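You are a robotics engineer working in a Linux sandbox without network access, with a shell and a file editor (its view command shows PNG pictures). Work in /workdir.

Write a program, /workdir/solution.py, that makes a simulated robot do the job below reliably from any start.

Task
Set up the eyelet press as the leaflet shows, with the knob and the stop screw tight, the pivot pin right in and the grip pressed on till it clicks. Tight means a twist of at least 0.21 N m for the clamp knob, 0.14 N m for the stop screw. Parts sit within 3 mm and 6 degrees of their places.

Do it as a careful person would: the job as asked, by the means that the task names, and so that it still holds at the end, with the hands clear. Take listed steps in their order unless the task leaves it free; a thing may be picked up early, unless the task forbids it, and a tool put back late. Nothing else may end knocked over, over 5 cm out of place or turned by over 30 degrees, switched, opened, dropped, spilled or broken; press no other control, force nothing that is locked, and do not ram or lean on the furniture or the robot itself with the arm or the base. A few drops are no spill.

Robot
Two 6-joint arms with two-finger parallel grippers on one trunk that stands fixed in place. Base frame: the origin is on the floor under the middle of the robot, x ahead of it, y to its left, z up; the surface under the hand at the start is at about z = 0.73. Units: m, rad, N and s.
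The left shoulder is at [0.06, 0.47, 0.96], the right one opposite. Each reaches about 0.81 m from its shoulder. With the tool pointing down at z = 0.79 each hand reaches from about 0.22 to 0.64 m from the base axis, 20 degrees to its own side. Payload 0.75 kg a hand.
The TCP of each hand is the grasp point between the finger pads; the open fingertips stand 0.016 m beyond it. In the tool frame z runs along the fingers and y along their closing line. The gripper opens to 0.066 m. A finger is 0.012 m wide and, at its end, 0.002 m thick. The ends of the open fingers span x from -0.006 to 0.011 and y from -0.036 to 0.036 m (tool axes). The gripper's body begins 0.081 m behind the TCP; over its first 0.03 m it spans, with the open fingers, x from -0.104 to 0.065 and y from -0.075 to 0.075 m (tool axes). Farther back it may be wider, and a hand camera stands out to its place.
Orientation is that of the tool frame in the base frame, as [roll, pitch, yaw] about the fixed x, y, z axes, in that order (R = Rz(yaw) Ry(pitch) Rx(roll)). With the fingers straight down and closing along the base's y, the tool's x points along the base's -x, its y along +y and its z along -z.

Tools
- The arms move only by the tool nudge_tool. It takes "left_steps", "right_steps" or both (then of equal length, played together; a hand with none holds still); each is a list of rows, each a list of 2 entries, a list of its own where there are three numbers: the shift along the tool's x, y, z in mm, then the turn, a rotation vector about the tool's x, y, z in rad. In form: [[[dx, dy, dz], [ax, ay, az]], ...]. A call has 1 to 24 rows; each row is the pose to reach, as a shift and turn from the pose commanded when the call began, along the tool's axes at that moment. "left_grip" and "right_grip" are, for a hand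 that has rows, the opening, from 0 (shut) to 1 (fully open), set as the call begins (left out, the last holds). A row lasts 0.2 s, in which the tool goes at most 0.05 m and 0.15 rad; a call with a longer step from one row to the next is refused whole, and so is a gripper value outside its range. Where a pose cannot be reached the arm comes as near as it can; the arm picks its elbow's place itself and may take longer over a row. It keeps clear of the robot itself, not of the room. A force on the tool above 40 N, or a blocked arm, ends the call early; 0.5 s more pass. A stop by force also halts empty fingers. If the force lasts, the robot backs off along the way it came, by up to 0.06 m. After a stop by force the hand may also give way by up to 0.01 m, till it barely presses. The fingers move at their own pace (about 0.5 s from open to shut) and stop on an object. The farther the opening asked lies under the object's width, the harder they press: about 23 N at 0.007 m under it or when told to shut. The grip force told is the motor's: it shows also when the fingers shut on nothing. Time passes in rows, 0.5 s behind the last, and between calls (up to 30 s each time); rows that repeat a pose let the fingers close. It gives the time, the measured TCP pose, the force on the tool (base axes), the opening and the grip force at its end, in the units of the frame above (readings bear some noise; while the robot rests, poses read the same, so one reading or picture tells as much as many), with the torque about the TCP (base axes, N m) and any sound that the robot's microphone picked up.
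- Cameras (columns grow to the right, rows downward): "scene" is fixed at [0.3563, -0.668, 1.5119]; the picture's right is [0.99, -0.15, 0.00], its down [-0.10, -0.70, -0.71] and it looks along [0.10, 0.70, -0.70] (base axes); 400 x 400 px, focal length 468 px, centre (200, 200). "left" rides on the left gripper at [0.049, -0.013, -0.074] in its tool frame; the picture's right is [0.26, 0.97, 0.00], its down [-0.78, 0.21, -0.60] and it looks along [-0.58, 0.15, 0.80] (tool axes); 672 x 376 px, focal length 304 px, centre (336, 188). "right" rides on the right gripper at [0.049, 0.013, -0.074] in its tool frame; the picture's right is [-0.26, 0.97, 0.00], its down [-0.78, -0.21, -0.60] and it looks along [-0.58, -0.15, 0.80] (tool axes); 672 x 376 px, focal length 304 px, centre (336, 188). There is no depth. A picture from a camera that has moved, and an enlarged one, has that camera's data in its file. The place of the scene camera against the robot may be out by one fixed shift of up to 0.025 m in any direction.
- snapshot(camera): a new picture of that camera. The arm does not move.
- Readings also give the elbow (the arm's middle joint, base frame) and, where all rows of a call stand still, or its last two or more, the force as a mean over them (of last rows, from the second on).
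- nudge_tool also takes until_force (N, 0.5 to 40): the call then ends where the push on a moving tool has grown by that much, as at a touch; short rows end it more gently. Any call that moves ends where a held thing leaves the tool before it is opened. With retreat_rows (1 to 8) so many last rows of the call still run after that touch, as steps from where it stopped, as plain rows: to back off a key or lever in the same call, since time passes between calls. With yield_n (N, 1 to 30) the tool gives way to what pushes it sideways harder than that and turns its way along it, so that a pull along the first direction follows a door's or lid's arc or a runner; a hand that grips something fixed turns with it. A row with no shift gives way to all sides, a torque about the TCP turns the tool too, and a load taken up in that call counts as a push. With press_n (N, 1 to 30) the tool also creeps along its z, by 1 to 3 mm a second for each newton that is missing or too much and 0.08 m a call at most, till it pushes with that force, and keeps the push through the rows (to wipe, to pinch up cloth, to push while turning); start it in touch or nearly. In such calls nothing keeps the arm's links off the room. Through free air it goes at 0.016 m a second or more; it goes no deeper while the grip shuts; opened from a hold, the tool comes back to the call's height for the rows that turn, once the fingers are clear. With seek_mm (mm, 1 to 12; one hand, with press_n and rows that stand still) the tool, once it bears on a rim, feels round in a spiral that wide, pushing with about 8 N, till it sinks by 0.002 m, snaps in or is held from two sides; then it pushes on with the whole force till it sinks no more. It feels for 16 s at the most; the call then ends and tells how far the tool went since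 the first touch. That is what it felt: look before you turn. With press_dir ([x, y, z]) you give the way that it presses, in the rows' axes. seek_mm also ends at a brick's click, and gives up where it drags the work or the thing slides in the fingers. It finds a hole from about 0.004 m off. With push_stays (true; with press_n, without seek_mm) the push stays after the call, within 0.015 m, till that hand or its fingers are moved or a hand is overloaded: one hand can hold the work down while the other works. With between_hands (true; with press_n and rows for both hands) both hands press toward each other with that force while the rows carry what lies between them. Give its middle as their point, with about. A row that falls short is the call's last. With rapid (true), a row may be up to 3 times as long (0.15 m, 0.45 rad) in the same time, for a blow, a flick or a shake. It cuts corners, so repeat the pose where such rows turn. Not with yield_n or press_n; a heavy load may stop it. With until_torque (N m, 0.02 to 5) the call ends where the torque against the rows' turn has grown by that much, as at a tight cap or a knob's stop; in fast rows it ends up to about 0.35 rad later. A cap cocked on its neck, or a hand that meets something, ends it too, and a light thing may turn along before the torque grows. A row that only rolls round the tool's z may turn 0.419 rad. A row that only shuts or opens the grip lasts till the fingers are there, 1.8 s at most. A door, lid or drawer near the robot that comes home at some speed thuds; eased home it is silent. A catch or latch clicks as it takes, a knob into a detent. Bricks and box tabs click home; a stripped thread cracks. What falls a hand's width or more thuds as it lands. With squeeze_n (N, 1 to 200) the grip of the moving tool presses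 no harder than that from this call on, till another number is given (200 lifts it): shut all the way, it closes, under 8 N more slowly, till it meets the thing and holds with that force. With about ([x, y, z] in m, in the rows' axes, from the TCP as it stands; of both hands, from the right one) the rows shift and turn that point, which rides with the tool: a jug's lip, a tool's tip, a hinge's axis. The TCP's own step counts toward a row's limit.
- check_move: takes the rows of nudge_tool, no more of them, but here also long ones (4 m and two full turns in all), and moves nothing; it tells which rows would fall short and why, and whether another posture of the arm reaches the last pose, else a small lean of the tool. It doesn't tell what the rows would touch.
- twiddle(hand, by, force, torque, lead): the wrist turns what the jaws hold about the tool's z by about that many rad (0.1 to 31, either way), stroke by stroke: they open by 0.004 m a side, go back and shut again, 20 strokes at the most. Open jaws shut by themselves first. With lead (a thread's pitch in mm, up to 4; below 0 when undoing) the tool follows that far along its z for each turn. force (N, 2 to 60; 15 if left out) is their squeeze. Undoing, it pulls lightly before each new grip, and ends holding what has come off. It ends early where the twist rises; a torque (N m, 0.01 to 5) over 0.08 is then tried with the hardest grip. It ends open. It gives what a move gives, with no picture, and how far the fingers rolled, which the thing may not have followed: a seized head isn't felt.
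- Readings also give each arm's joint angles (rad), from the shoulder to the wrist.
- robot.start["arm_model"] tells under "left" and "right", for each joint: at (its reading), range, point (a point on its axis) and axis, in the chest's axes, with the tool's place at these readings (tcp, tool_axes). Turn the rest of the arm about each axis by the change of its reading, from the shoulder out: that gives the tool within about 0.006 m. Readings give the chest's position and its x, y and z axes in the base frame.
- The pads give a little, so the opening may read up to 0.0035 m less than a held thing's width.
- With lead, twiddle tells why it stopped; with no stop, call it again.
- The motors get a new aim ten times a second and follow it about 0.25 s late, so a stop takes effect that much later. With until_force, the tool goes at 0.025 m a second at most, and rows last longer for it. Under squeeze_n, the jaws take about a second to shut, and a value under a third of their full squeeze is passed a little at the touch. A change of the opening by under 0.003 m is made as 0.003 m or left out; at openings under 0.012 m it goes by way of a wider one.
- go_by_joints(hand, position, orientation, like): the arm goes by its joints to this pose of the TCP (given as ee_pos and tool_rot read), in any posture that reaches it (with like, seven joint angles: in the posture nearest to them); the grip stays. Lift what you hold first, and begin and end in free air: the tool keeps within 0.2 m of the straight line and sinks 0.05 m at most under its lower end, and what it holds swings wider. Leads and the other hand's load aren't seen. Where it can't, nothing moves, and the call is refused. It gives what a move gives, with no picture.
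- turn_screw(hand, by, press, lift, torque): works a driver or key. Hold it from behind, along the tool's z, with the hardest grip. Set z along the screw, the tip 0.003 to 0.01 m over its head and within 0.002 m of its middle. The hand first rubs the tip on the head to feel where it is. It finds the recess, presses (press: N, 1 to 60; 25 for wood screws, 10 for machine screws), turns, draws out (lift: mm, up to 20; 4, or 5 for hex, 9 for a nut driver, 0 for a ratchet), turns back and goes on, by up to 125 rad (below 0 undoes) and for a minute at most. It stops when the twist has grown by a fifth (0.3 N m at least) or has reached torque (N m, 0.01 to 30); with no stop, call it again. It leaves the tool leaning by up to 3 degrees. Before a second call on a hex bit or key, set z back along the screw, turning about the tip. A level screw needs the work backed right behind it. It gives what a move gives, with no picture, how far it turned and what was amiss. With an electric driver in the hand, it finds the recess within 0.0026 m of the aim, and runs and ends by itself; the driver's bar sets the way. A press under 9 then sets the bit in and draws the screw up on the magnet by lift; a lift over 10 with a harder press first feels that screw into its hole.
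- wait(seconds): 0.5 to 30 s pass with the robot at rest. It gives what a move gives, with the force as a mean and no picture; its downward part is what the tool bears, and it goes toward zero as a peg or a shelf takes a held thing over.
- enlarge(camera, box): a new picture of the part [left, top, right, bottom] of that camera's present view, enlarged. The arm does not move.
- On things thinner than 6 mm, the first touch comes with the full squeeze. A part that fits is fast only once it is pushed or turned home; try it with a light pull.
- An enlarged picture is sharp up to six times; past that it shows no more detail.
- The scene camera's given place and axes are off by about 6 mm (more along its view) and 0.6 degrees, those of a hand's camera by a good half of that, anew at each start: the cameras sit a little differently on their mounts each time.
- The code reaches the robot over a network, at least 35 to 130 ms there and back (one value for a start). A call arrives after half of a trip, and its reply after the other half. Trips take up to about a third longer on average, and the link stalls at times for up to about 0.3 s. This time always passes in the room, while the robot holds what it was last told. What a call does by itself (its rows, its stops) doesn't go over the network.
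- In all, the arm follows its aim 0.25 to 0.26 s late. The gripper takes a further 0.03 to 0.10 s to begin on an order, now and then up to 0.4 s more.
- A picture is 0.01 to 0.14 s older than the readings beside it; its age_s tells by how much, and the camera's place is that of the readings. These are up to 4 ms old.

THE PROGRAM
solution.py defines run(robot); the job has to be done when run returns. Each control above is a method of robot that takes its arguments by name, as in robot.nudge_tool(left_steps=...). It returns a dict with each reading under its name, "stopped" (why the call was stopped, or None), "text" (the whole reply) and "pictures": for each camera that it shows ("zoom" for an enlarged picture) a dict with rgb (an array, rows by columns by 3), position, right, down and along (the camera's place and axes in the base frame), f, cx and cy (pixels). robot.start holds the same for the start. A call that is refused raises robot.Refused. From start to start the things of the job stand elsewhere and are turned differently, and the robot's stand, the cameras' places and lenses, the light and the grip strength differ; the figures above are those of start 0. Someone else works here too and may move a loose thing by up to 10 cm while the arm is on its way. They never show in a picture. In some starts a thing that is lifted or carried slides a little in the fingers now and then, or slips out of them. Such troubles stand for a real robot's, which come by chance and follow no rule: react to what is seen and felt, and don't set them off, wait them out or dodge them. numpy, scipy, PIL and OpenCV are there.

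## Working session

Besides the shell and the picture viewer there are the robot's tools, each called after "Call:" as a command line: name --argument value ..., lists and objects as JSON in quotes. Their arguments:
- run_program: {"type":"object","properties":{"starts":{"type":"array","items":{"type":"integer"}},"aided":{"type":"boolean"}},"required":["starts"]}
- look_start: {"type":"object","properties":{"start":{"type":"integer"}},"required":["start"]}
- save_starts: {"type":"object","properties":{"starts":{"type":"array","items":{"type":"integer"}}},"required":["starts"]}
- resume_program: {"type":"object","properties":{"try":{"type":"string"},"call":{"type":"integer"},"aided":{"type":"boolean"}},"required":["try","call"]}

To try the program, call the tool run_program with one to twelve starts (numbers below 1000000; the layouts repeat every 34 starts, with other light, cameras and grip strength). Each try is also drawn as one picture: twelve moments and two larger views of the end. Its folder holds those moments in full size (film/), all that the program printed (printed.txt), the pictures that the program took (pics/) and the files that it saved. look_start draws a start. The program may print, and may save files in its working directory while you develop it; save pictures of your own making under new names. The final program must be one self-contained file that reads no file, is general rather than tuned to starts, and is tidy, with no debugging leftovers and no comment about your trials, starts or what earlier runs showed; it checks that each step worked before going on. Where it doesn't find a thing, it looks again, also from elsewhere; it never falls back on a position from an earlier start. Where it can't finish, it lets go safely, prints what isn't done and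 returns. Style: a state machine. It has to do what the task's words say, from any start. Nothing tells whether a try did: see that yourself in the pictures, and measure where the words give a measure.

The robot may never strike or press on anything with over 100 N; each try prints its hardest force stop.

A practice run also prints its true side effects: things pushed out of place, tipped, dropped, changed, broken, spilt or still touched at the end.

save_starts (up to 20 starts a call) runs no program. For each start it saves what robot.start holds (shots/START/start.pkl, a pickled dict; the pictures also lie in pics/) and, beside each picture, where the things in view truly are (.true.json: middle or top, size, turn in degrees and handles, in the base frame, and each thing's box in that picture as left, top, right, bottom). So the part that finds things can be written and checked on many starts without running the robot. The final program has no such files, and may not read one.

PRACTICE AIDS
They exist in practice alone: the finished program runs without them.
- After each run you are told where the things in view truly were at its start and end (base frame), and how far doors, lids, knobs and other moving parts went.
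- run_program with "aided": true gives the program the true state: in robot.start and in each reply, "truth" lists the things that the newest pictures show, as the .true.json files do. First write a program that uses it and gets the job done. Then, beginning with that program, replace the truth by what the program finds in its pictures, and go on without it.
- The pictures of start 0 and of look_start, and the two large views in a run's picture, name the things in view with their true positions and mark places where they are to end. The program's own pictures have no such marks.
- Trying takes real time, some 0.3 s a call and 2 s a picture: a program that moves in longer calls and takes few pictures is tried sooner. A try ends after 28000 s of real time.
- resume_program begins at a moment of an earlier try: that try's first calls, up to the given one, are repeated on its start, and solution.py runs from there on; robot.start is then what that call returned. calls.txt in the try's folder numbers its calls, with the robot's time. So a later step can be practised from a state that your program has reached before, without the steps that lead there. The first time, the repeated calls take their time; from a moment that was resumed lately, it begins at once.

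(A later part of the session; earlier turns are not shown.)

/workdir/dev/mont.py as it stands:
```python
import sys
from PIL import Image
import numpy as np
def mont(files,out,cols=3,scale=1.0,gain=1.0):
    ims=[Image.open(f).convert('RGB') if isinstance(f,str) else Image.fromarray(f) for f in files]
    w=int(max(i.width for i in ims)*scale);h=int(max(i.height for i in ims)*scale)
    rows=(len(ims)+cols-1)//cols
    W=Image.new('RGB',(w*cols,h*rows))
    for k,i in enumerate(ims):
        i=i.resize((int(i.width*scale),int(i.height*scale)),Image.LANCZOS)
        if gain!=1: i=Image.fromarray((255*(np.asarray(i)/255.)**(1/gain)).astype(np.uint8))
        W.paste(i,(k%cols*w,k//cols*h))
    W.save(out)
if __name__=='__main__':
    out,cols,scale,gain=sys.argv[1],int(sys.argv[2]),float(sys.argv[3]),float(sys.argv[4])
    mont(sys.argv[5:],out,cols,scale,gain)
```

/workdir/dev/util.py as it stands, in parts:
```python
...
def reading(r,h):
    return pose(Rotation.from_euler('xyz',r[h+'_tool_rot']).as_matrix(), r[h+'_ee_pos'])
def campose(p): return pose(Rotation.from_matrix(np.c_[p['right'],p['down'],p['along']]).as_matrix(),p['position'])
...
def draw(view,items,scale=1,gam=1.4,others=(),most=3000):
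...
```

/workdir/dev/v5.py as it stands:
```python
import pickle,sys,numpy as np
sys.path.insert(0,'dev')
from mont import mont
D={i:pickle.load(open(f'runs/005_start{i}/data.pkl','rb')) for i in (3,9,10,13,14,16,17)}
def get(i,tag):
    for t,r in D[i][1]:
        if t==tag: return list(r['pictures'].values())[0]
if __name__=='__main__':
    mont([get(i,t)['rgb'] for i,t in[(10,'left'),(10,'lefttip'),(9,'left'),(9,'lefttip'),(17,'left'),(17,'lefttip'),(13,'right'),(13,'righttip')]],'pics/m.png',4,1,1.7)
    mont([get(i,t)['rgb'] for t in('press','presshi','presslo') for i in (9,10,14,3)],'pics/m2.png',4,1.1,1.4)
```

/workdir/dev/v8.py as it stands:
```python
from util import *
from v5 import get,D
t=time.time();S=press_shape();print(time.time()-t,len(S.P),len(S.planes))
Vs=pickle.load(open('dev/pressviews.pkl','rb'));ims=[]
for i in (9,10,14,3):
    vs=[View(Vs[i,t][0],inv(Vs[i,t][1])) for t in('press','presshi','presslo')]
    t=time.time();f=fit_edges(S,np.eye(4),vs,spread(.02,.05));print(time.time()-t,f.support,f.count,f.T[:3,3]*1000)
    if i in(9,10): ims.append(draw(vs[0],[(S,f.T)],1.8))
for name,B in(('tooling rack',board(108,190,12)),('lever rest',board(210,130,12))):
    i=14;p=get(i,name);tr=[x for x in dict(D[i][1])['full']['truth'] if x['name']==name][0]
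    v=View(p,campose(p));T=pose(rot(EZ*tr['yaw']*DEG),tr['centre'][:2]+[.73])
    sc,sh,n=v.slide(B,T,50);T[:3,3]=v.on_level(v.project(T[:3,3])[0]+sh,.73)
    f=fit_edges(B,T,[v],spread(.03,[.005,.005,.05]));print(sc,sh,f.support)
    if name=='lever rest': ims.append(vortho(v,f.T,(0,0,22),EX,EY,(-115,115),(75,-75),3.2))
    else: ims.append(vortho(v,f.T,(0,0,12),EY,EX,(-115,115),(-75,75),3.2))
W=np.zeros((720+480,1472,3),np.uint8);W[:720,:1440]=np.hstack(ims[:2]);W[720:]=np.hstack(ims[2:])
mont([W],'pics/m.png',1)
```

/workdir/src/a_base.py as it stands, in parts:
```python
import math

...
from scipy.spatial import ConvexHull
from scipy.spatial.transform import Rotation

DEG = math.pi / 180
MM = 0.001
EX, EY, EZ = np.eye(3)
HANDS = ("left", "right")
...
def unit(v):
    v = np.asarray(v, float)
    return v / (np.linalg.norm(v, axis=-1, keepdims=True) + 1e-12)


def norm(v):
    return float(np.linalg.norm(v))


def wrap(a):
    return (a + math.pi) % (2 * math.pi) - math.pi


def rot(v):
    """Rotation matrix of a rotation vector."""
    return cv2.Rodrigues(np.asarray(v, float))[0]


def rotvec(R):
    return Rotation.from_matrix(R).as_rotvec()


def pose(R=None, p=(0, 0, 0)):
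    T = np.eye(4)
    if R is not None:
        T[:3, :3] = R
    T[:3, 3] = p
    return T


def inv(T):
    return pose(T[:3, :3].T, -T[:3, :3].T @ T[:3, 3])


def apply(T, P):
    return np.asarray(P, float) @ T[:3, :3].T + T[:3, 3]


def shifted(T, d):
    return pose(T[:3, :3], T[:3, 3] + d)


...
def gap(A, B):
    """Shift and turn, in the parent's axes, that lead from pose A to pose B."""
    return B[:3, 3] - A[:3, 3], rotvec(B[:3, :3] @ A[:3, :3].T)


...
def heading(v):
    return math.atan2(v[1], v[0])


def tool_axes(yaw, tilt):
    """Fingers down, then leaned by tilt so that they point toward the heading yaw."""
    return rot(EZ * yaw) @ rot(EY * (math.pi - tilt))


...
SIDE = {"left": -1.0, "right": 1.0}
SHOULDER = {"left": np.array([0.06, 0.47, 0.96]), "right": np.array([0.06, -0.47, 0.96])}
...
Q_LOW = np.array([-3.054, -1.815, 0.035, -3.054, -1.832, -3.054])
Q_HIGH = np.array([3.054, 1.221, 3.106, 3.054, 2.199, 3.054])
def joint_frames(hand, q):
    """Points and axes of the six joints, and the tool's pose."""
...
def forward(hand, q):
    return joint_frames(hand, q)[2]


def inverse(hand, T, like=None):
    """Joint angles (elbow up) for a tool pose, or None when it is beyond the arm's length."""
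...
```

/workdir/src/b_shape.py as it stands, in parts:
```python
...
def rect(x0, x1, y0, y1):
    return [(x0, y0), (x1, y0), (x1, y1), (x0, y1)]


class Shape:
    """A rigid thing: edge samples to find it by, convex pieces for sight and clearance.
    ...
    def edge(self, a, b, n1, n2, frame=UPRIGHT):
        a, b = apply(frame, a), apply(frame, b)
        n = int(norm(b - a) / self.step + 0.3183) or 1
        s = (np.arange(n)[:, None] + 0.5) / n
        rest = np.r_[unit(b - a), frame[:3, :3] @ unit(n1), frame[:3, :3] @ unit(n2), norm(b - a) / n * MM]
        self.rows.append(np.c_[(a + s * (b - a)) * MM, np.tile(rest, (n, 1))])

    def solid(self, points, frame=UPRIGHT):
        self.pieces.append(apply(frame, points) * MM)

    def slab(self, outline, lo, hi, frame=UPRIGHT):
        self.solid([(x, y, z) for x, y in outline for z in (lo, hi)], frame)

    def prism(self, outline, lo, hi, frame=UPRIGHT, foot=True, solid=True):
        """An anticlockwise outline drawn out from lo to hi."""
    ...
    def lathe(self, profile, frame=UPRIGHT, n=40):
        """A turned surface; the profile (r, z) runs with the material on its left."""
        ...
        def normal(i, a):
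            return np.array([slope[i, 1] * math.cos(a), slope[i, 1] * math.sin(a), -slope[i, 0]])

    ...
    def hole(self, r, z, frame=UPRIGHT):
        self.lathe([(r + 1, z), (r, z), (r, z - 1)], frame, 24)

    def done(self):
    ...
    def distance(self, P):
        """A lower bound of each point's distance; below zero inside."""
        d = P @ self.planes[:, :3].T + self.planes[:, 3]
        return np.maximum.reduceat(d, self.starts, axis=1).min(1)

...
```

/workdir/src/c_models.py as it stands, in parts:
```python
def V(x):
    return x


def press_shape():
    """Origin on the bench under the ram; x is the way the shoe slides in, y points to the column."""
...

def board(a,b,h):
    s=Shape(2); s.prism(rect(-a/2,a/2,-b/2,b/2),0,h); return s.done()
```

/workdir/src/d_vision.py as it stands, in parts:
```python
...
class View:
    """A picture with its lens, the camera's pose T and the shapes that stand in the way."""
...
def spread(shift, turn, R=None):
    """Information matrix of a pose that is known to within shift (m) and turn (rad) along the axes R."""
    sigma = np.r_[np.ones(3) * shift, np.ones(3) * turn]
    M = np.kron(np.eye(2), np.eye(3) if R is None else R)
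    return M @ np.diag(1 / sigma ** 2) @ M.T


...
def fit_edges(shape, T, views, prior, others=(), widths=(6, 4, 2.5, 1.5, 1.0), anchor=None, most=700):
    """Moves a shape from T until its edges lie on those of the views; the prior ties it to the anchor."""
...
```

View /workdir/pics/m.png

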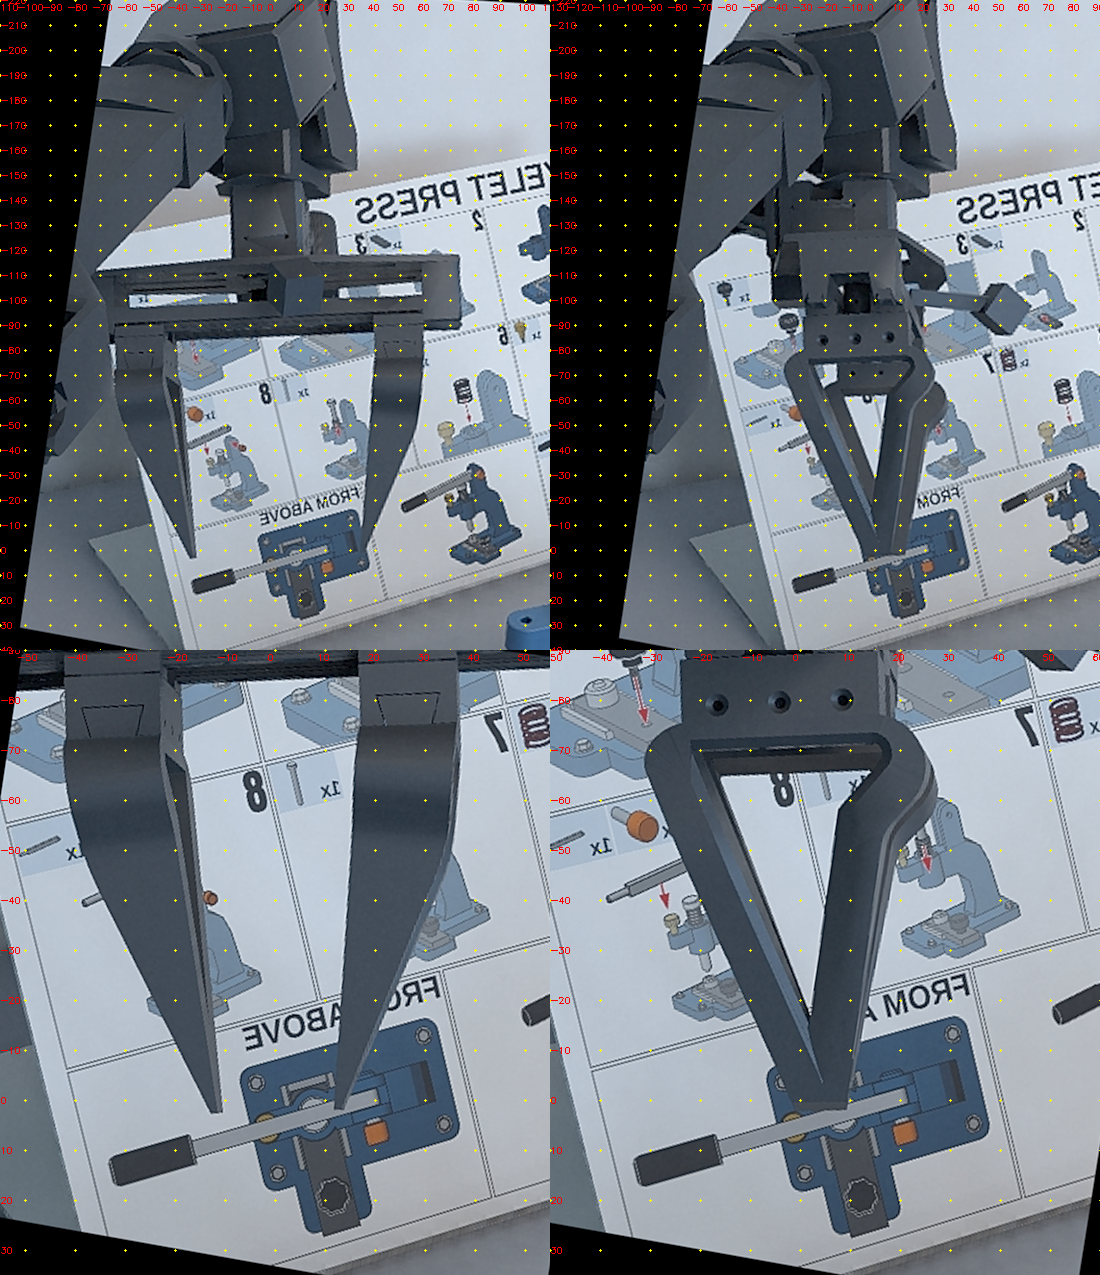

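```bash
cd /workdir; rm -f pics/m*.png; sed -i "s/dict(D\[i\]\[1\])\['full'\]\['truth'\]/D[i][0]['truth']/" dev/v8.py; python3 - <<'EOF'
import sys; sys.path.insert(0,'dev')
from v5 import *
for i in D: print(i,[t for t,_ in D[i][1] if 'ra' in t or 'rest' in t])
EOF
```

```text
3 ['press ram']
9 ['press ram']
10 ['press ram']
13 ['press ram']
14 ['press ram']
16 ['press ram']
17 ['press ram']
```

```bash
cd /workdir; python3 - <<'EOF'
s=open('dev/v8.py').read()
s=s[:s.index("for name,B")]+"mont(ims,'pics/m.png',2)\n"
open('dev/v8.py','w').write(s)
EOF
python3 dev/v8.py >/dev/null
```

```text
(no output)
```

View /workdir/pics/m.png

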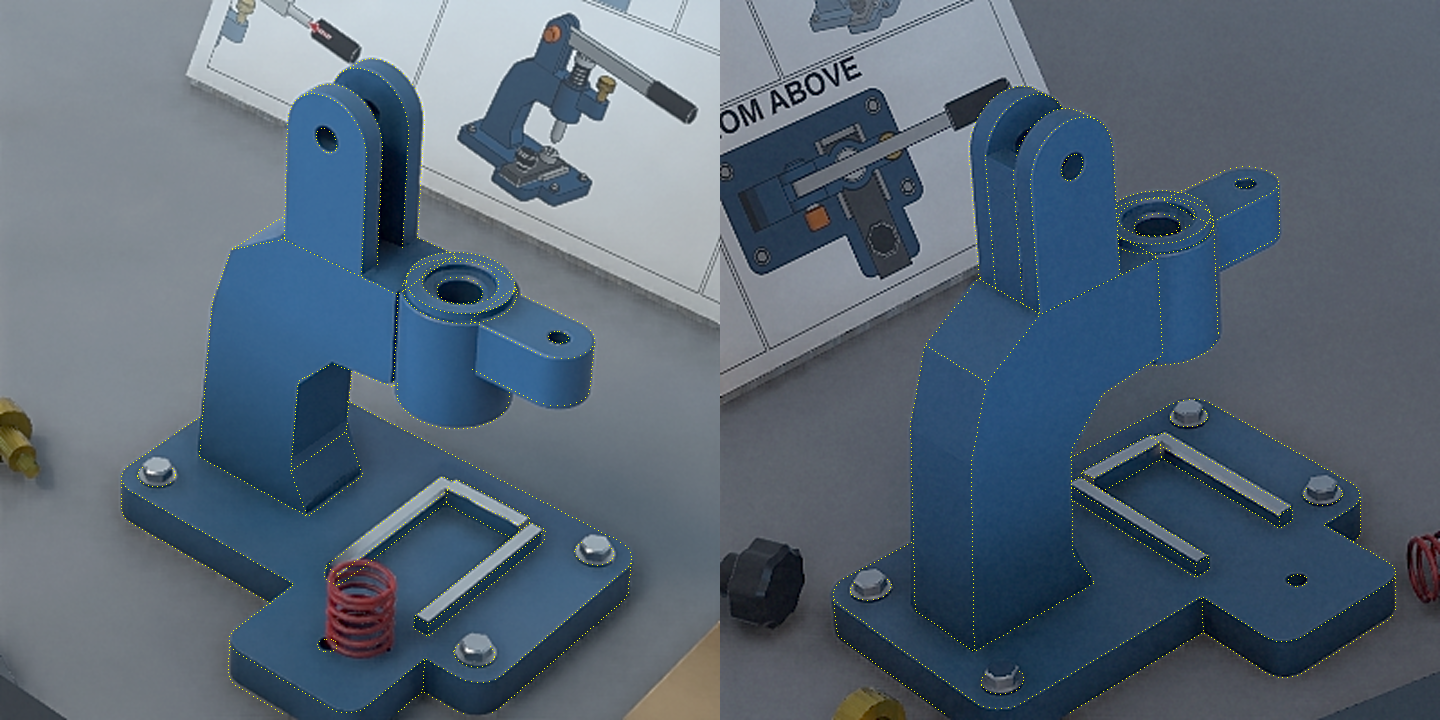

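```bash
cd /workdir; rm -f pics/m*.png; python3 - <<'EOF'
s=open('src/c_models.py').read()
s=s[:s.index("def board")]
s+='''def finger_shape():
    """One finger in the tool's axes, the inner edge of its tip at y = 0."""
    s = Shape(0.7)
    toe, end = V(0.1), V(16.0)
    bx, bz, br = V(17.0), V(-50.0), V(10.0)

    def inner(x, z):
        return np.array([x, toe * (end - z), z])

    tip_back, tip_front, knee, heel = (V(-1.5), end), (V(9.5), end), (V(17.0), V(-35.0)), (V(-30.0), -51)
    outline = [heel, tip_back, tip_front, knee] + arc(bx, bz, br, 45, -45, 6)
    window = [(V(15.0), -47), (V(9.0), V(-42.0)), (V(2.0), V(1.0)), (V(-21.0), -50)]
    for line in (outline, window):
        for a, b in zip(line, line[1:]):
            s.edge(inner(*a), inner(*b), -EY, np.cross(inner(*b) - inner(*a), EY))
    thick = [(end, V(2.2)), (-6, V(12.2)), (-26, V(21.0))]
    back = [(np.interp(z, [knee[1], end], [knee[0], tip_front[0]]), y, z) for z, y in thick]
    for a, b in zip(back, back[1:]):
        s.edge(a, b, (1, 0, 0.15), (0, 1, 0.4))
    thick += [(-41, 25.7), (-60, 27.5), (-81, 27.5)]
    for piece in ([tip_back, tip_front, (back[2][0], -26), knee, (15, -81), (-25, -81), heel, (-19, -26)],
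                  [knee, (0, -50)] + arc(bx, bz, br, 45, -90, 6)):
        s.solid([inner(*p) for p in piece] + [(x, np.interp(-z, *zip(*[(-a, b) for a, b in thick])), z) for x, z in piece])
    return s.done()


def jaws_shape(width):
    """Both fingers at an opening."""
    s, rows = Shape(), np.vstack(FINGER.rows)
    rows[:, 1] += width / 2
    for side in (1, -1):
        s.rows.append(rows * ([1, side, 1] * 4 + [1]))
        s.pieces += [(p + EY * width / 2) * [1, side, 1] for p in FINGER.pieces]
    return s.done()


def turned_shape(*sections, step=0.5):
    """A turned part from its tip up; each section is a convex stretch of the profile."""
    s = Shape(step)
    profile = [p for section in sections for p in section]
    s.lathe([(0, profile[0][1])] + profile + [(0, profile[-1][1])])
    for section in sections:
        s.rod(section)
    return s


def die_shape():
    stem, r, neck, top = V(6.0), 11.0, V(9.0), V(21.0)
    return turned_shape([(stem - 1, 0), (stem, 1), (stem, neck)], [(r, neck), (r, V(19.0)), (V(9.0), top)],
                        [(V(4.2), top), (V(3.0), V(24.0))]).done()


def knob_shape():
    stem, boss, r, collar, chin, top = V(3.0), V(7.0), V(13.7), V(17.0), V(25.0), 39.0
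    return turned_shape([(stem - 0.7, 0), (stem, 0.7), (stem, collar)], [(boss, collar), (boss, chin)],
                        [(r - 1.5, chin), (r, chin + 1.5), (r, top - 2), (r - 2, top)]).done()


def screw_shape():
    stem, boss, r, collar, chin, top = V(3.0), V(6.0), V(11.0), V(7.0), V(23.0), 33.0
    return turned_shape([(stem - 0.7, 0), (stem, 0.7), (stem, collar)], [(boss, collar), (boss, chin)],
                        [(r, chin), (r, top - 0.8), (r - 0.8, top)]).done()


def spring_shape():
    return turned_shape([(10.2, 0), (10.8, 1), (10.8, 25), (10.2, 26)]).done()


def ram_shape():
    shaft, r, chin = V(7.0), 13.0, V(100.0)
    return turned_shape([(V(3.0), 0), (shaft, V(8.0)), (shaft, chin)], [(r, chin), (r, V(108.0)), (V(11.0), 110)],
                        step=1).done()


def pin_shape():
    shaft, boss, r, collar, chin, top = V(4.0), V(5.5), V(9.0), V(29.0), V(32.0), 47.0
    return turned_shape([(V(2.2), 0), (shaft, V(3.0)), (shaft, collar)], [(boss, collar), (boss, chin)],
                        [(V(8.0), chin), (r, V(33.5)), (r, V(45.0)), (V(7.5), top)]).done()


def grip_shape():
    r = V(11.0)
    s = turned_shape([(V(10.0), 0), (r, V(1.5)), (r, V(60.0)), (V(8.0), 64)])
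    s.hole(V(5.3), 0, pose(rot(EX * math.pi)))
    return s.done()


def lever_shape():
    """Origin in the eye; z runs to the tang, y along the eye, x up."""
    s = Shape(0.8)
    h, w, shoulder, tang, end = V(8.0), V(6.0), V(135.0), V(5.0), V(175.0)
    s.prism([(shoulder, -h), (shoulder, h)] + arc(0, 0, h, 90, 270, 12), -w, w, ALONG_Y)
    profile = [(tang, shoulder), (tang, V(172.0)), (V(3.5), end)]
    s.lathe([(tang + 1, shoulder)] + profile + [(0, end)], n=24)
    s.rod(profile)
    eye = V(4.2)
    for side in (1, -1):
        s.hole(eye, w, pose(rot(EX * side * 90 * DEG)))
    return s.done()


def shoe_shape():
    """Origin under the die's hole; x is the way it slides in."""
    s = Shape(0.8)
    w, nose, cut, top = V(15.0), V(22.0), V(3.0), V(10.0)
    tail = nose - 106
    s.prism([(tail, -w), (nose - cut, -w), (nose, cut - w), (nose, w - cut), (nose - cut, w), (tail, w)], 0, top)
    s.hole(V(6.3), top)
    s.hole(V(3.7), top, at(V(-61.0), 0))
    return s.done()


def rack_shape():
    s = Shape(1.5)
    top = 12.0
    s.prism(rect(-54, 54, -95, 95), 0, top)
    for x, y, r, bore, high in ((V(-27.0), V(63.0), V(14.0), V(8.0), V(44.0)),):
        s.lathe([(r, top), (r, high), (0, high)], at(x, y), 32)
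        s.rod([(r, top), (r, high)], at(x, y))
        if bore:
            s.hole(bore, high, at(x, y))
    return s.done()


def rest_shape():
    s = Shape(1.5)
    top = V(12.0)
    s.prism(rect(-105, 105, -65, 65), 0, top)
    return s.done()


FINGER = finger_shape()
SHAPES = {"press": press_shape(), "rack": rack_shape(), "rest": rest_shape(), "shoe": shoe_shape(), "die": die_shape(),
          "knob": knob_shape(), "screw": screw_shape(), "spring": spring_shape(), "ram": ram_shape(),
          "lever": lever_shape(), "pin": pin_shape(), "grip": grip_shape()}
'''
open('src/c_models.py','w').write(s)
EOF
cat > dev/ba.py <<'EOF'
# bundle adjustment of V(...) numbers in one shape function
import re,util
from util import *
PATH='/workdir/src/c_models.py'
class Par:
    def __init__(s,fn):
        s.fn=fn;src=open(PATH).read();a=src.index('def '+fn+'(');b=src.index('\n\n\n',a)
        s.body=src[a:b];s.x=np.array([float(v) for v in re.findall(r'V\((-?[\d.]+)\)',s.body)]);s.x0=s.x.copy()
    def text(s,x,fmt='%.6f'):
        it=iter(x);return re.sub(r'V\((-?[\d.]+)\)',lambda m:'V('+(lambda v:(fmt if abs(v)>.5 or fmt=='%.6f' else '%.4f')%v)(next(it))+')',s.body)
    def shape(s,x=None):
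        g=dict(vars(util));exec(s.text(s.x if x is None else x),g);return g[s.fn]()
    def save(s):
        src=open(PATH).read();assert s.body in src;new=s.text(s.x,'%.2f');open(PATH,'w').write(src.replace(s.body,new));s.body=new
def adjust(par,groups,iters=5,sig=1.5,widths=(3,2,1.2),wrap=None,sigs=None):
    """groups: dicts views,T,prior,anchor,others"""
    for it in range(iters):
        S=par.shape();n=len(par.x);dP=[]
        for k in range(n):
            P=par.shape(par.x+1e-3*np.eye(n)[k]).P
            if P.shape!=S.P.shape: P=2*S.P-par.shape(par.x-1e-3*np.eye(n)[k]).P
            dP.append((P-S.P)/1e-3)
        dP=np.array(dP);sg=np.ones(n)*sig if sigs is None else sigs
        H=np.diag(1/sg**2);b=(par.x0-par.x)/sg**2;sup=[];rms=[]
        for g in groups:
            Sg,dg=(S,dP) if wrap is None else wrap(S,dP,g)
            f=fit_edges(Sg,g['T'],g['views'],g['prior'],g.get('others',()),widths,g.get('anchor'))
            g['T']=f.T;g['fit']=f
            if f.support<g.get('need',0.25): continue
            sup.append(f.support);Js=[];o=[];w=[]
            for view,i,off,wt,J in f.matches:
                Js.append(np.c_[J,np.einsum('nk,pnk->np',J[:,:3]@f.T[:3,:3],dg[:,i])]);o.append(off);w.append(wt)
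            J=np.vstack(Js);o=np.concatenate(o);w=np.concatenate(w)/max(1,f.count/80)/widths[-1]**2
            rms.append(np.sqrt((w*o*o).sum()/w.sum()))
            A=J.T@(J*w[:,None]);c=J.T@(o*w);A[:6,:6]+=g['prior']
            if g.get('anchor') is not None: c[:6]+=g['prior']@np.concatenate(gap(f.T,g['anchor']))
            K=A[6:,:6]@np.linalg.inv(A[:6,:6]);H+=A[6:,6:]-K@A[:6,6:];b+=c[6:]-K@c[:6]
        par.x=par.x+np.linalg.solve(H,b)*1.3
        if it in(0,iters-1): print(par.fn,it,len(sup),'support %.3f rms %.2f'%(np.mean(sup),np.mean(rms)))
    print(' '.join('%.1f>%.2f'%(a,b) for a,b in zip(par.x0,par.x)))
def jaws_wrap(S,dP,g):
    util.FINGER=S
    return util.jaws_shape(g['w']),np.concatenate([dP,dP*[1,-1,1]],1)
EOF
cat > dev/f1.py <<'EOF'
from ba import *
G=[];M={h:[] for h in HANDS}
for i in range(20):
    s=pickle.load(open(f'shots/{i}/start.pkl','rb'))
    for h in HANDS:
        C=inv(reading(s,h))@campose(s['pictures'][h]);M[h].append(np.r_[C[:3,3]*1000,rotvec(C[:3,:3])/DEG])
        G.append(dict(views=[View(s['pictures'][h],C)],T=np.eye(4),anchor=np.eye(4),prior=spread(.002,.004),w=s[h+'_grip_width'],h=h))
for h in HANDS: print(np.mean(M[h],0).round(3).tolist(),np.std(M[h],0))
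s,out=pickle.load(open(sorted(glob.glob('runs/006*/data.pkl'))[0],'rb'))
for t,q,r in out:
    if t.startswith('hand'):
        C=inv(reading(r,'right'))@campose(q['pictures']['right']);print(C[:3,3]*1000)
        G.append(dict(views=[View(q['pictures']['right'],C)],T=np.eye(4),anchor=np.eye(4),prior=spread(.002,.004),w=r['right_grip_width']))
for g in G: g['T']=fit_edges(jaws_shape(g['w']),g['T'],g['views'],g['prior'],widths=(20,14,10,7,5),anchor=g['anchor']).T;g['need']=.1
p=Par('finger_shape');sg=np.ones(len(p.x))*3;sg[0]=.05
adjust(p,G,8,widths=(10,7),wrap=jaws_wrap,sigs=sg);adjust(p,G,8,widths=(5,3),wrap=jaws_wrap,sigs=sg);adjust(p,G,6,widths=(3,1.5),wrap=jaws_wrap,sigs=sg);p.save()
E=np.array([np.r_[g['T'][:3,3]*1000,rotvec(g['T'][:3,:3])/DEG,g['fit'].support] for g in G]);print(E.mean(0),E.std(0));print(E[[35,40,41,42,43,44,45]])
mont([draw(g['views'][0],[(util.jaws_shape(g['w']),g['T'])],1.2,1.6) for g in (G[40],G[44],G[18],G[42])],'pics/m.png',2)
EOF
time python3 dev/f1.py
```

```text
[47.702, -13.184, -74.346, -31.147, -23.993, 72.429] [0.51 0.21 0.61 0.05 0.07 0.06]
[48.314, 12.409, -75.225, -25.667, -33.388, 100.775] [0.34 0.15 0.3  0.08 0.07 0.05]
[ 48.34  12.54 -75.58]
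[ 48.07  12.44 -75.62]
[ 48.12  12.48 -75.55]
[ 48.31  12.02 -75.53]
[ 48.31  12.02 -75.53]
[ 48.31  12.02 -75.53]
finger_shape 0 46 support 0.748 rms 2.98
finger_shape 7 46 support 0.807 rms 1.71
0.1>0.09 16.0>16.21 17.0>19.62 -50.0>-50.01 10.0>6.73 -1.5>-3.13 9.5>7.32 17.0>18.04 -35.0>-38.49 -30.0>-25.76 15.0>12.81 9.0>9.48 -42.0>-42.90 2.0>0.88 1.0>-1.72 -21.0>-15.70 2.2>0.61 12.2>10.82 21.0>19.60
finger_shape 0 46 support 0.767 rms 0.91
finger_shape 7 46 support 0.773 rms 0.85
0.1>0.09 16.0>16.48 17.0>19.38 -50.0>-50.34 10.0>7.06 -1.5>-3.26 9.5>6.94 17.0>18.00 -35.0>-38.55 -30.0>-25.92 15.0>13.08 9.0>9.48 -42.0>-43.26 2.0>0.79 1.0>-1.41 -21.0>-15.74 2.2>1.40 12.2>11.25 21.0>19.87
finger_shape 0 46 support 0.723 rms 0.55
finger_shape 5 46 support 0.723 rms 0.54
0.1>0.09 16.0>16.56 17.0>19.37 -50.0>-50.23 10.0>6.92 -1.5>-3.25 9.5>6.87 17.0>17.93 -35.0>-38.66 -30.0>-26.27 15.0>12.90 9.0>9.38 -42.0>-43.30 2.0>0.74 1.0>-1.36 -21.0>-16.04 2.2>1.53 12.2>11.37 21.0>20.02
[ 0.05 -0.48 -0.12  0.03 -0.    0.01  0.72] [2.9  1.67 3.43 0.17 0.12 0.13 0.14]
[[-4.42 -1.15  3.42 -0.01  0.06  0.1   0.84]
 [-3.94 -1.04  3.18  0.05  0.1   0.09  0.76]
 [-3.55 -0.86  1.9   0.06 -0.12  0.18  0.66]
 [-2.92 -0.38 -0.92  0.02  0.05 -0.04  0.54]
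 [-4.17 -1.35  3.31 -0.04  0.07  0.13  0.78]
 [-3.72 -1.22  2.51 -0.06 -0.08  0.25  0.69]
 [-4.83 -1.1   3.46 -0.14 -0.1  -0.09  0.6 ]]
real	0m16.127s
user	0m16.024s
sys	0m0.272s
```

View /workdir/pics/m.png

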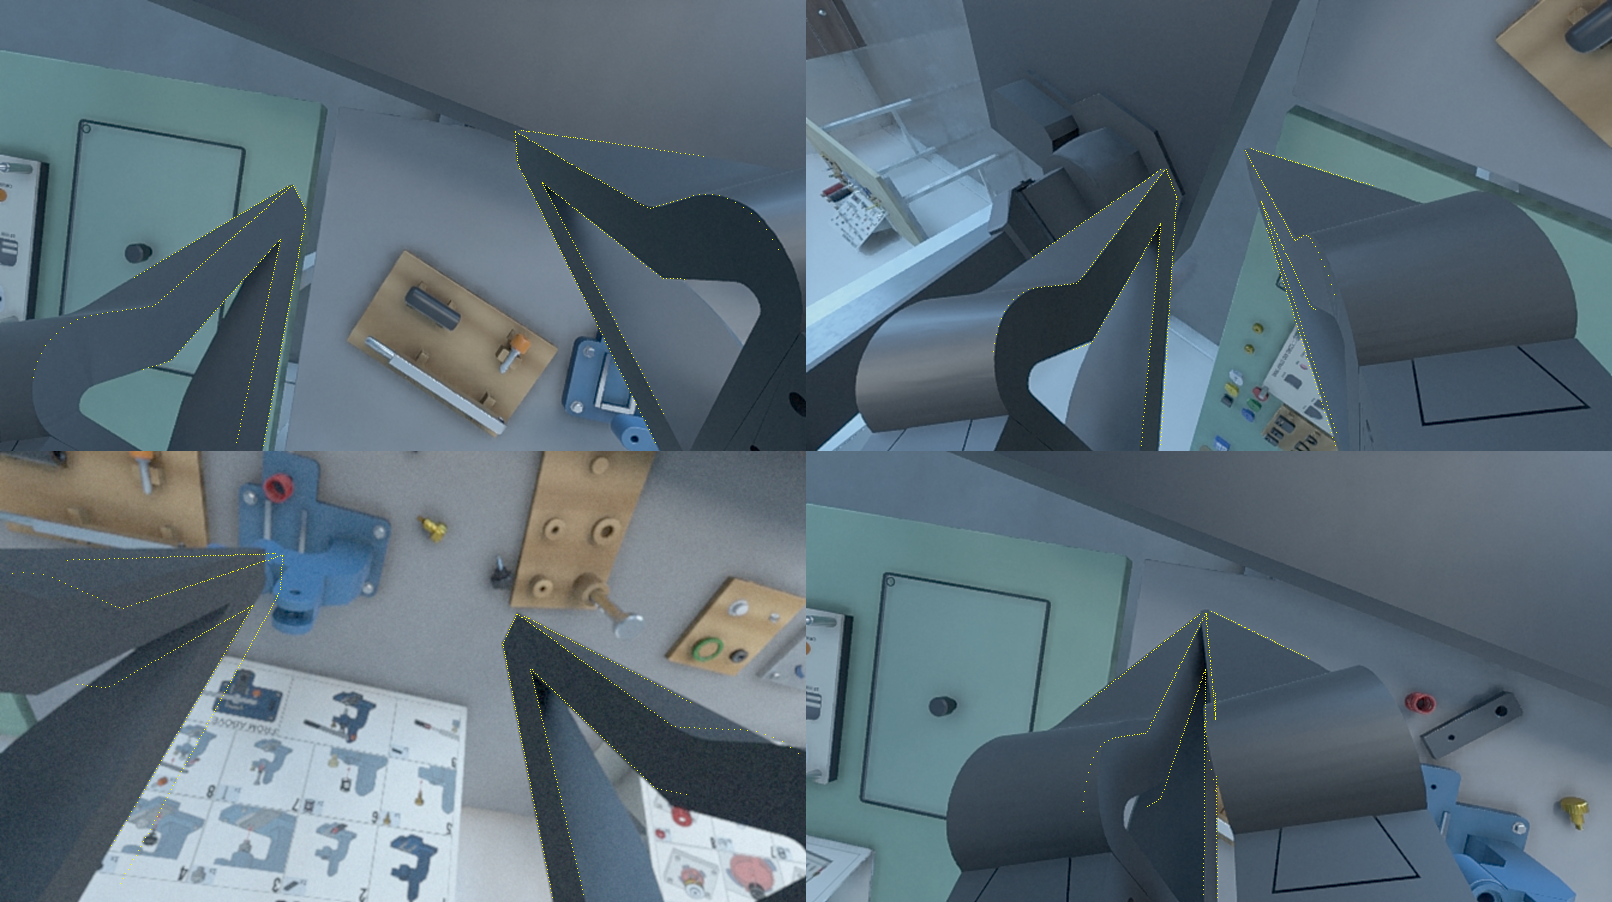

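```bash
cd /workdir; rm -f pics/m*.png; cat > src/e_plan.py <<'EOF'


# ---------------------------------------------------------------- planning

BENCH_Z = 0.73
STAND_X, STAND_Z = 0.17, 0.835
CAMERA = {"left": pose(rot(np.array([-31.15, -23.99, 72.43]) * DEG), (0.048, -0.0128, -0.0748)),
          "right": pose(rot(np.array([-25.67, -33.39, 100.78]) * DEG), (0.048, 0.0128, -0.0748))}


@lru_cache(maxsize=64)
def hand_balls(hand, width_mm):
    """Rows (x, y, z, radius) in the tool's axes that cover the gripper."""
    balls = []
    for z in (16.5, 13, 9, 4, -2, -9, -17, -27, -38, -50, -62, -75):
        back, front = np.interp(z, (-75, -51, 16.5), (-24, -27, -3.3)), np.interp(z, (-75, -50, -38, 16.5), (22, 27, 18, 7))
        inner, outer = 0.09 * (16.5 - z), np.interp(z, (-60, -41, -26, 16.5), (27.5, 25.5, 20, 1.6))
        for x in np.linspace(back, front, 3 if z > -5 else 5):
            balls += [(x, side * (width_mm / 2 + y), z, 0) for y in (inner, outer) for side in (1, -1)]
    balls += [(x * (19 if abs(y) < 50 else 9), y, -94, 15) for x in (-1, 1) for y in range(-63, 64, 18)]
    balls += [(0, 0, -125, 28), (0, 0, -160, 34), (0, 0, -195, 36), (-80, 0, -120, 31), (-45, 0, -130, 22),
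              (53, 14 * SIDE[hand], -82, 14)]
    return np.array(balls) * MM


def body_balls(hand, q, width, held=None):
    """Centres and radii of the balls that cover an arm, and what it holds, at the joint angles q."""
    points, _, T = joint_frames(hand, q)
    balls = hand_balls(hand, round(width / MM))
    if held is not None:
        balls = np.vstack([balls, np.c_[held, np.zeros(len(held))]])
    limbs = np.vstack([np.linspace(points[1], points[2], 6)[2:], np.linspace(points[2], points[4], 9)[1:]])
    return np.vstack([apply(T, balls[:, :3]), limbs]), np.r_[balls[:, 3], np.full(len(limbs), 0.04)]


def comfortable(q, slack=0.0):
    """Whether a posture keeps off the joint limits, the stretched elbow and the straight wrist."""
    return (q is not None and q[2] > 0.5 + slack and q[4] > 0.25 + slack
            and (q > Q_LOW + 0.12 + slack).all() and (q < Q_HIGH - 0.12 - slack).all())


class Space:
    """The free space of one arm: obstacles are (shape, pose) pairs, rival is the other arm's balls."""

    def __init__(self, hand, obstacles, width, held=None, rival=None):
        self.hand, self.width, self.held, self.rival = hand, width, held, rival
        self.obstacles = [(shape, inv(T), apply(T, shape.middle)) for shape, T in obstacles]

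    def room(self, q, width=None):
        """The smallest gap between the arm and anything else."""
        P, r = body_balls(self.hand, q, self.width if width is None else width, self.held)
        least = min((P[:, 2] - r).min() - BENCH_Z, (np.maximum(P[:, 0] - STAND_X, P[:, 2] - STAND_Z) - r).min(), 0.06)
        for shape, back, middle in self.obstacles:
            near = np.linalg.norm(P - middle, axis=1) - r < shape.radius + max(least, 0)
            if near.any():
                least = min(least, (shape.distance(apply(back, P[near])) - r[near]).min())
        if self.rival is not None:
            least = min(least, (cdist(P, self.rival[0]) - r[:, None] - self.rival[1]).min() - 0.008)
        return least

    def passable(self, a, b, margin):
        n = int(np.abs((b - a) * [0.6, 0.6, 0.5, 0.2, 0.25, 0.12]).sum() / 0.015) + 2
        order = sorted(range(1, n), key=lambda i: -(i & -i))
        return all(self.room(a + (b - a) * i / n) > margin for i in order)

    def raised(self, q, height):
        """A posture above q, drawn toward the shoulder as far as the arm's length demands."""
        T = forward(self.hand, q)
        inward = unit((SHOULDER[self.hand] - T[:3, 3]) * [1, 1, 0])
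        for draw in (0, 0.04, 0.08, 0.15):
            above = inverse(self.hand, shifted(T, EZ * height + inward * draw))
            if comfortable(above) and np.abs(above - q).max() < 1.5:
                return above
        return q - [0, 2 * height, 0, 0, 0, 0]

    def route(self, a, b, margin=0.02):
        """Postures that lead from a to b through free space, or None."""
        margin = min(margin, 0.8 * self.room(a) - 0.0005, 0.8 * self.room(b) - 0.0005,
                     self.room(a) - 0.0005, self.room(b) - 0.0005)
        if self.passable(a, b, margin):
            return [b]
        for height in (0.04, 0.09, 0.16, 0.24):
            path = [a, self.raised(a, height), self.raised(b, height), b]
            if all(self.passable(p, q, margin) for p, q in zip(path, path[1:])):
                return path[1:]
        return self.explore(a, b, margin)

    def explore(self, a, b, margin):
        """Grows a random tree from each end until the two meet."""
        rng = np.random.default_rng(1)
        low = np.maximum(np.minimum(a, b) - [0.6, 0.9, 0.6, 0.8, 0.5, 0.8], [-3, -1.5, 0.5, -2.9, 0.25, -2.9])
        high = np.minimum(np.maximum(a, b) + [0.3, 0.1, 0.6, 0.8, 0.5, 0.8], Q_HIGH - 0.12)
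        trees = [[[a]], [[b]]]
        for k in range(1500):
            own, other = trees[k % 2], trees[1 - k % 2]
            aim = rng.uniform(low, high)
            branch = min(own, key=lambda p: norm(p[-1] - aim))
            tip = branch[-1] + (aim - branch[-1]) * min(1, rng.uniform(0.1, 0.6) / norm(aim - branch[-1]))
            if self.room(tip) > margin and self.passable(branch[-1], tip, margin):
                own.append(branch + [tip])
                mate = min(other, key=lambda p: norm(p[-1] - tip))
                if self.passable(tip, mate[-1], margin):
                    path = own[-1] + mate[::-1]
                    return (path[::-1] if k % 2 else path)[1:]
        return None
EOF
sed -i 's/^from scipy.spatial.transform import Rotation/from scipy.spatial.distance import cdist\nfrom scipy.spatial.transform import Rotation/; s/^import math/import math\nfrom functools import lru_cache/' src/a_base.py
cat > dev/t4.py <<'EOF'
import time, os, pickle
def reading(r,h):
    return pose(Rotation.from_euler('xyz',r[h+'_tool_rot']).as_matrix(), r[h+'_ee_pos'])
def run(robot):
    st=int(os.getcwd().split('start')[-1]);s=robot.start;rng=np.random.default_rng(st)
    px,py,pa={9:(391.7,-54.9,2.1),10:(443.3,172.9,33.1),14:(440.6,-47.5,3.3),3:(450.5,-18.2,-3.3)}[st]
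    TP=pose(rot(EZ*pa*DEG),(px*MM,py*MM,.73));tr={t['name']:t for t in s['truth']}
    def P(n,z=.73): return pose(rot(EZ*tr[n]['yaw']*DEG),tr[n]['centre'][:2]+[z])
    L=Shape();L.slab([(0,90),(280,250),(280,500),(0,500)],-800,800,ALONG_Y);L.done()
    obs=[(SHAPES['press'],TP),(SHAPES['rack'],P('tooling rack')),(SHAPES['ram'],P('press ram',.742)),(SHAPES['rest'],P('lever rest',.76)),(L,TP)]
    B=Shape();B.slab(rect(0,900,-900,900),0,20);obs.append((B.done(),pose(None,(0,0,.73))))
    park=np.array([-0.5,-0.5,2.0,0,1.6,0]);out=[];cmd={}
    for h in HANDS:
        T=forward(h,park);cmd[h]=park
        r=robot.go_by_joints(hand=h,position=list(T[:3,3]),orientation=list(Rotation.from_matrix(T[:3,:3]).as_euler('xyz')))
    def follow(h,path,g):
        qs=[];a=cmd[h]
        for b in path:
            n=1
            while True:
                Ts=[forward(h,a+(b-a)*i/n) for i in range(n+1)]
                if all(norm(gap(x,y)[0])<.045 and norm(gap(x,y)[1])<.13 for x,y in zip(Ts,Ts[1:])): break
                n+=1
            qs+=[a+(b-a)*i/n for i in range(1,n+1)];a=b
        while qs:
            C=inv(forward(h,cmd[h]));part,qs=qs[:20],qs[20:]
            rows=[[list((C@forward(h,q))[:3,3]*1000),list(rotvec((C@forward(h,q))[:3,:3]))] for q in part]
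            r=robot.nudge_tool(**{h+'_steps':rows,h+'_grip':g});cmd[h]=part[-1]
            if r['stopped'] or 'short' in r['text']: print(r['stopped'],r['text'][-200:])
        return r
    t0=time.time()
    for h in HANDS:
        jobs=[('press',apply(TP,np.array([[0,20,70],[-30,0,20],[0,0,125],[0,44,160]][k%4])*MM),(.22,.36) if k%4==0 else (.13,.22)) for k in range(20)]
        for n,t in tr.items():
            if (t['centre'][1]>0.03)==(h=='left') and 'leaflet' not in n:
                big=max(t['size'])>.1
                jobs+=[(n,np.array(t['centre']),(.16,.27) if big else (.12,.2))]*(4 if 'rack' in n or 'rest' in n else 3)
        for name,X,dd in jobs:
            g=float(rng.choice([1,1,.7,.45]));sp=Space(h,obs,.066)
            for k in range(3000):
                R=tool_axes(heading(X-SHOULDER[h])+rng.uniform(-1.5,1.5),rng.uniform(-.6,1.3))@rot(EZ*rng.normal()*.5)
                C=CAMERA[h];T=pose(R,X-R@(C[:3,3]+rng.uniform(*dd)*unit(C[:3,:3]@[0,-.2,1])))
                q=inverse(h,T)
                if comfortable(q) and sp.room(q)>.035:
                    path=sp.route(cmd[h],q,.03)
                    if path is not None: break
            else: continue
            prev=cmd[h] if len(path)==1 else path[-2]
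            r=follow(h,path,g)
            a=robot.snapshot(camera=h)['pictures'][h]
            b=robot.enlarge(camera=h,box=[202,52,470,202])['pictures']['zoom']
            out.append(dict(h=h,name=name,r=r,cmd=q,prev=prev,pics=[a,b]))
        follow(h,Space(h,obs,.066).route(cmd[h],park,.03),1)
    print(len(out),time.time()-t0)
    for o in out:
        for p in o['pics']: p['rgb']=cv2.imencode('.jpg',p['rgb'],[1,98,cv2.IMWRITE_JPEG_SAMPLING_FACTOR,cv2.IMWRITE_JPEG_SAMPLING_FACTOR_444])[1]
    pickle.dump((s,TP,out),open('data.pkl','wb'))
EOF
cat src/*.py dev/t4.py > solution.py
```

```text
(no output)
```

Call:
run_program --starts '[3,9,10,14]' --aided true

```text
start 3: the program ran to its end; ended at 301 s after 250 calls; force stops 0; side effects: none; picture: runs/007_start3/film.png
truly, at the start (base frame, m): die shoe middle [0.293, 0.047, 0.735], turned 74.0 degrees; eyelet die middle [0.379, 0.384, 0.742], turned -167.0 degrees; return spring middle [0.451, 0.213, 0.74], turned -2.0 degrees; press ram middle [0.56, 0.315, 0.797], turned -92.0 degrees; press lever middle [0.333, -0.15, 0.762], turned 144.0 degrees; pivot pin middle [0.26, -0.093, 0.755], turned -91.0 degrees; clamp knob middle [0.501, 0.147, 0.744], turned -78.0 degrees; stop screw middle [0.42, 0.174, 0.741], turned 53.0 degrees; lever grip middle [0.262, -0.198, 0.759], turned -91.0 degrees; lever rest middle [0.293, -0.154, 0.742], turned -91.0 degrees; tooling rack middle [0.497, 0.29, 0.752], turned -92.0 degrees
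truly, at the end (base frame, m): die shoe middle [0.293, 0.047, 0.735], turned 74.0 degrees; eyelet die middle [0.379, 0.384, 0.742], turned -167.0 degrees; return spring middle [0.451, 0.213, 0.74], turned -2.0 degrees; press ram middle [0.56, 0.315, 0.797], turned -92.0 degrees; press lever middle [0.333, -0.15, 0.762], turned 144.0 degrees; pivot pin middle [0.26, -0.093, 0.755], turned -91.0 degrees; clamp knob middle [0.501, 0.147, 0.744], turned -78.0 degrees; stop screw middle [0.42, 0.174, 0.741], turned 53.0 degrees; lever grip middle [0.262, -0.198, 0.759], turned -91.0 degrees; board cover middle [0.381, -0.569, 0.743], turned -4.0 degrees
75 266.50519943237305

start 9: the program ran to its end; ended at 254 s after 240 calls; force stops 0; side effects: none; picture: runs/007_start9/film.png
truly, at the start (base frame, m): die shoe middle [0.238, 0.01, 0.735], turned 156.0 degrees; eyelet die middle [0.466, 0.291, 0.742], turned -6.0 degrees; return spring middle [0.336, -0.07, 0.757], turned -78.0 degrees; press ram middle [0.345, 0.283, 0.797], turned -76.0 degrees; press lever middle [0.431, -0.247, 0.762], turned 149.0 degrees; pivot pin middle [0.353, -0.197, 0.755], turned -86.0 degrees; clamp knob middle [0.356, 0.179, 0.744], turned -144.0 degrees; stop screw middle [0.333, 0.086, 0.741], turned -108.0 degrees; lever grip middle [0.364, -0.301, 0.759], turned -86.0 degrees; lever rest middle [0.391, -0.254, 0.742], turned -86.0 degrees; tooling rack middle [0.291, 0.241, 0.752], turned -76.0 degrees
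truly, at the end (base frame, m): die shoe middle [0.238, 0.01, 0.735], turned 156.0 degrees; eyelet die middle [0.466, 0.291, 0.742], turned -6.0 degrees; return spring middle [0.336, -0.07, 0.757], turned -78.0 degrees; press ram middle [0.345, 0.283, 0.797], turned -76.0 degrees; press lever middle [0.431, -0.247, 0.762], turned 149.0 degrees; pivot pin middle [0.353, -0.197, 0.755], turned -86.0 degrees; clamp knob middle [0.356, 0.179, 0.744], turned -144.0 degrees; stop screw middle [0.333, 0.086, 0.741], turned -108.0 degrees; lever grip middle [0.364, -0.301, 0.759], turned -86.0 degrees; rewind button middle [0.32, 0.481, 0.747], turned -89.0 degrees; spring drum middle [0.377, 0.536, 0.746], turned -89.0 degrees; small parts board middle [0.349, 0.507, 0.741], turned -89.0 degrees; brake ring middle [0.378, 0.483, 0.751], turned -89.0 degrees; board cover middle [0.357, -0.643, 0.743], turned 1.0 degrees; lower tape shell middle [0.281, 0.779, 0.74], turned -109.0 degrees; sewing tape leaflet middle [0.599, 0.683, 0.863], turned -89.0 degrees
75 241.6662838459015

start 10: the program ran to its end; ended at 250 s after 234 calls; force stops 0; side effects: none; picture: runs/007_start10/film.png
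truly, at the start (base frame, m): die shoe middle [0.314, 0.106, 0.735], turned 19.0 degrees; return spring middle [0.383, 0.087, 0.74], turned -170.0 degrees; press ram middle [0.248, 0.441, 0.797], turned -64.0 degrees; press lever middle [0.433, -0.032, 0.762], turned -164.0 degrees; pivot pin middle [0.343, -0.054, 0.755], turned -39.0 degrees; clamp knob middle [0.424, 0.315, 0.744], turned 55.0 degrees; stop screw middle [0.333, 0.271, 0.741], turned -144.0 degrees; lever grip middle [0.427, -0.117, 0.759], turned -39.0 degrees; lever rest middle [0.411, -0.066, 0.742], turned -39.0 degrees; eyelet press leaflet middle [0.607, 0.394, 0.863], turned -54.0 degrees; tooling rack middle [0.204, 0.389, 0.752], turned -64.0 degrees
truly, at the end (base frame, m): die shoe middle [0.314, 0.106, 0.735], turned 19.0 degrees; eyelet die middle [0.217, 0.474, 0.742], turned 158.0 degrees; return spring middle [0.383, 0.087, 0.74], turned -170.0 degrees; press ram middle [0.248, 0.441, 0.797], turned -64.0 degrees; press lever middle [0.433, -0.032, 0.762], turned -164.0 degrees; pivot pin middle [0.343, -0.054, 0.755], turned -39.0 degrees; clamp knob middle [0.424, 0.315, 0.744], turned 55.0 degrees; stop screw middle [0.333, 0.271, 0.741], turned -144.0 degrees; lever grip middle [0.427, -0.117, 0.759], turned -39.0 degrees; tooling rack middle [0.204, 0.389, 0.752], turned -64.0 degrees
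None ight_elbow: [-0.0161, -0.4287, 1.2529]
left joints allow a turn about the tool's z of: [0.0, -1.396]
chest position: [-0.0, 0.0, 0.9601]
chest axes: [[1.0, 0.0, 0.0], [0.0, 1.0, 0.0], [0.0, 0.0, 1.0]]
72 238.77051877975464

start 14: the program ran to its end; ended at 241 s after 239 calls; force stops 0; side effects: none; picture: runs/007_start14/film.png
truly, at the start (base frame, m): die shoe middle [0.557, 0.176, 0.735], turned -2.0 degrees; eyelet die middle [0.269, 0.252, 0.754], turned 91.0 degrees; return spring middle [0.512, 0.153, 0.743], turned -41.0 degrees; press ram middle [0.403, 0.318, 0.797], turned -60.0 degrees; press lever middle [0.368, -0.252, 0.762], turned 130.0 degrees; pivot pin middle [0.311, -0.18, 0.755], turned -105.0 degrees; clamp knob middle [0.452, 0.097, 0.744], turned 5.0 degrees; stop screw middle [0.393, 0.134, 0.741], turned 58.0 degrees; lever grip middle [0.288, -0.282, 0.759], turned -105.0 degrees; lever rest middle [0.328, -0.246, 0.742], turned -105.0 degrees; tooling rack middle [0.363, 0.262, 0.752], turned -60.0 degrees
truly, at the end (base frame, m): die shoe middle [0.557, 0.176, 0.735], turned -2.0 degrees; eyelet die middle [0.269, 0.252, 0.754], turned 91.0 degrees; return spring middle [0.512, 0.153, 0.743], turned -41.0 degrees; press ram middle [0.403, 0.318, 0.797], turned -60.0 degrees; press lever middle [0.368, -0.252, 0.762], turned 130.0 degrees; pivot pin middle [0.311, -0.18, 0.755], turned -105.0 degrees; clamp knob middle [0.452, 0.097, 0.744], turned 5.0 degrees; stop screw middle [0.393, 0.134, 0.741], turned 58.0 degrees; lever grip middle [0.288, -0.282, 0.759], turned -105.0 degrees; spring drum middle [0.404, 0.553, 0.746], turned -86.0 degrees; small parts board middle [0.378, 0.523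, 0.741], turned -86.0 degrees; brake ring middle [0.408, 0.5, 0.751], turned -86.0 degrees; board cover middle [0.432, -0.626, 0.743], turned 4.0 degrees
75 228.62759470939636
```

```bash
cd /workdir; du -sh runs/007*/data.pkl
```

```text
21M	runs/007_start10/data.pkl
18M	runs/007_start14/data.pkl
17M	runs/007_start3/data.pkl
20M	runs/007_start9/data.pkl
```

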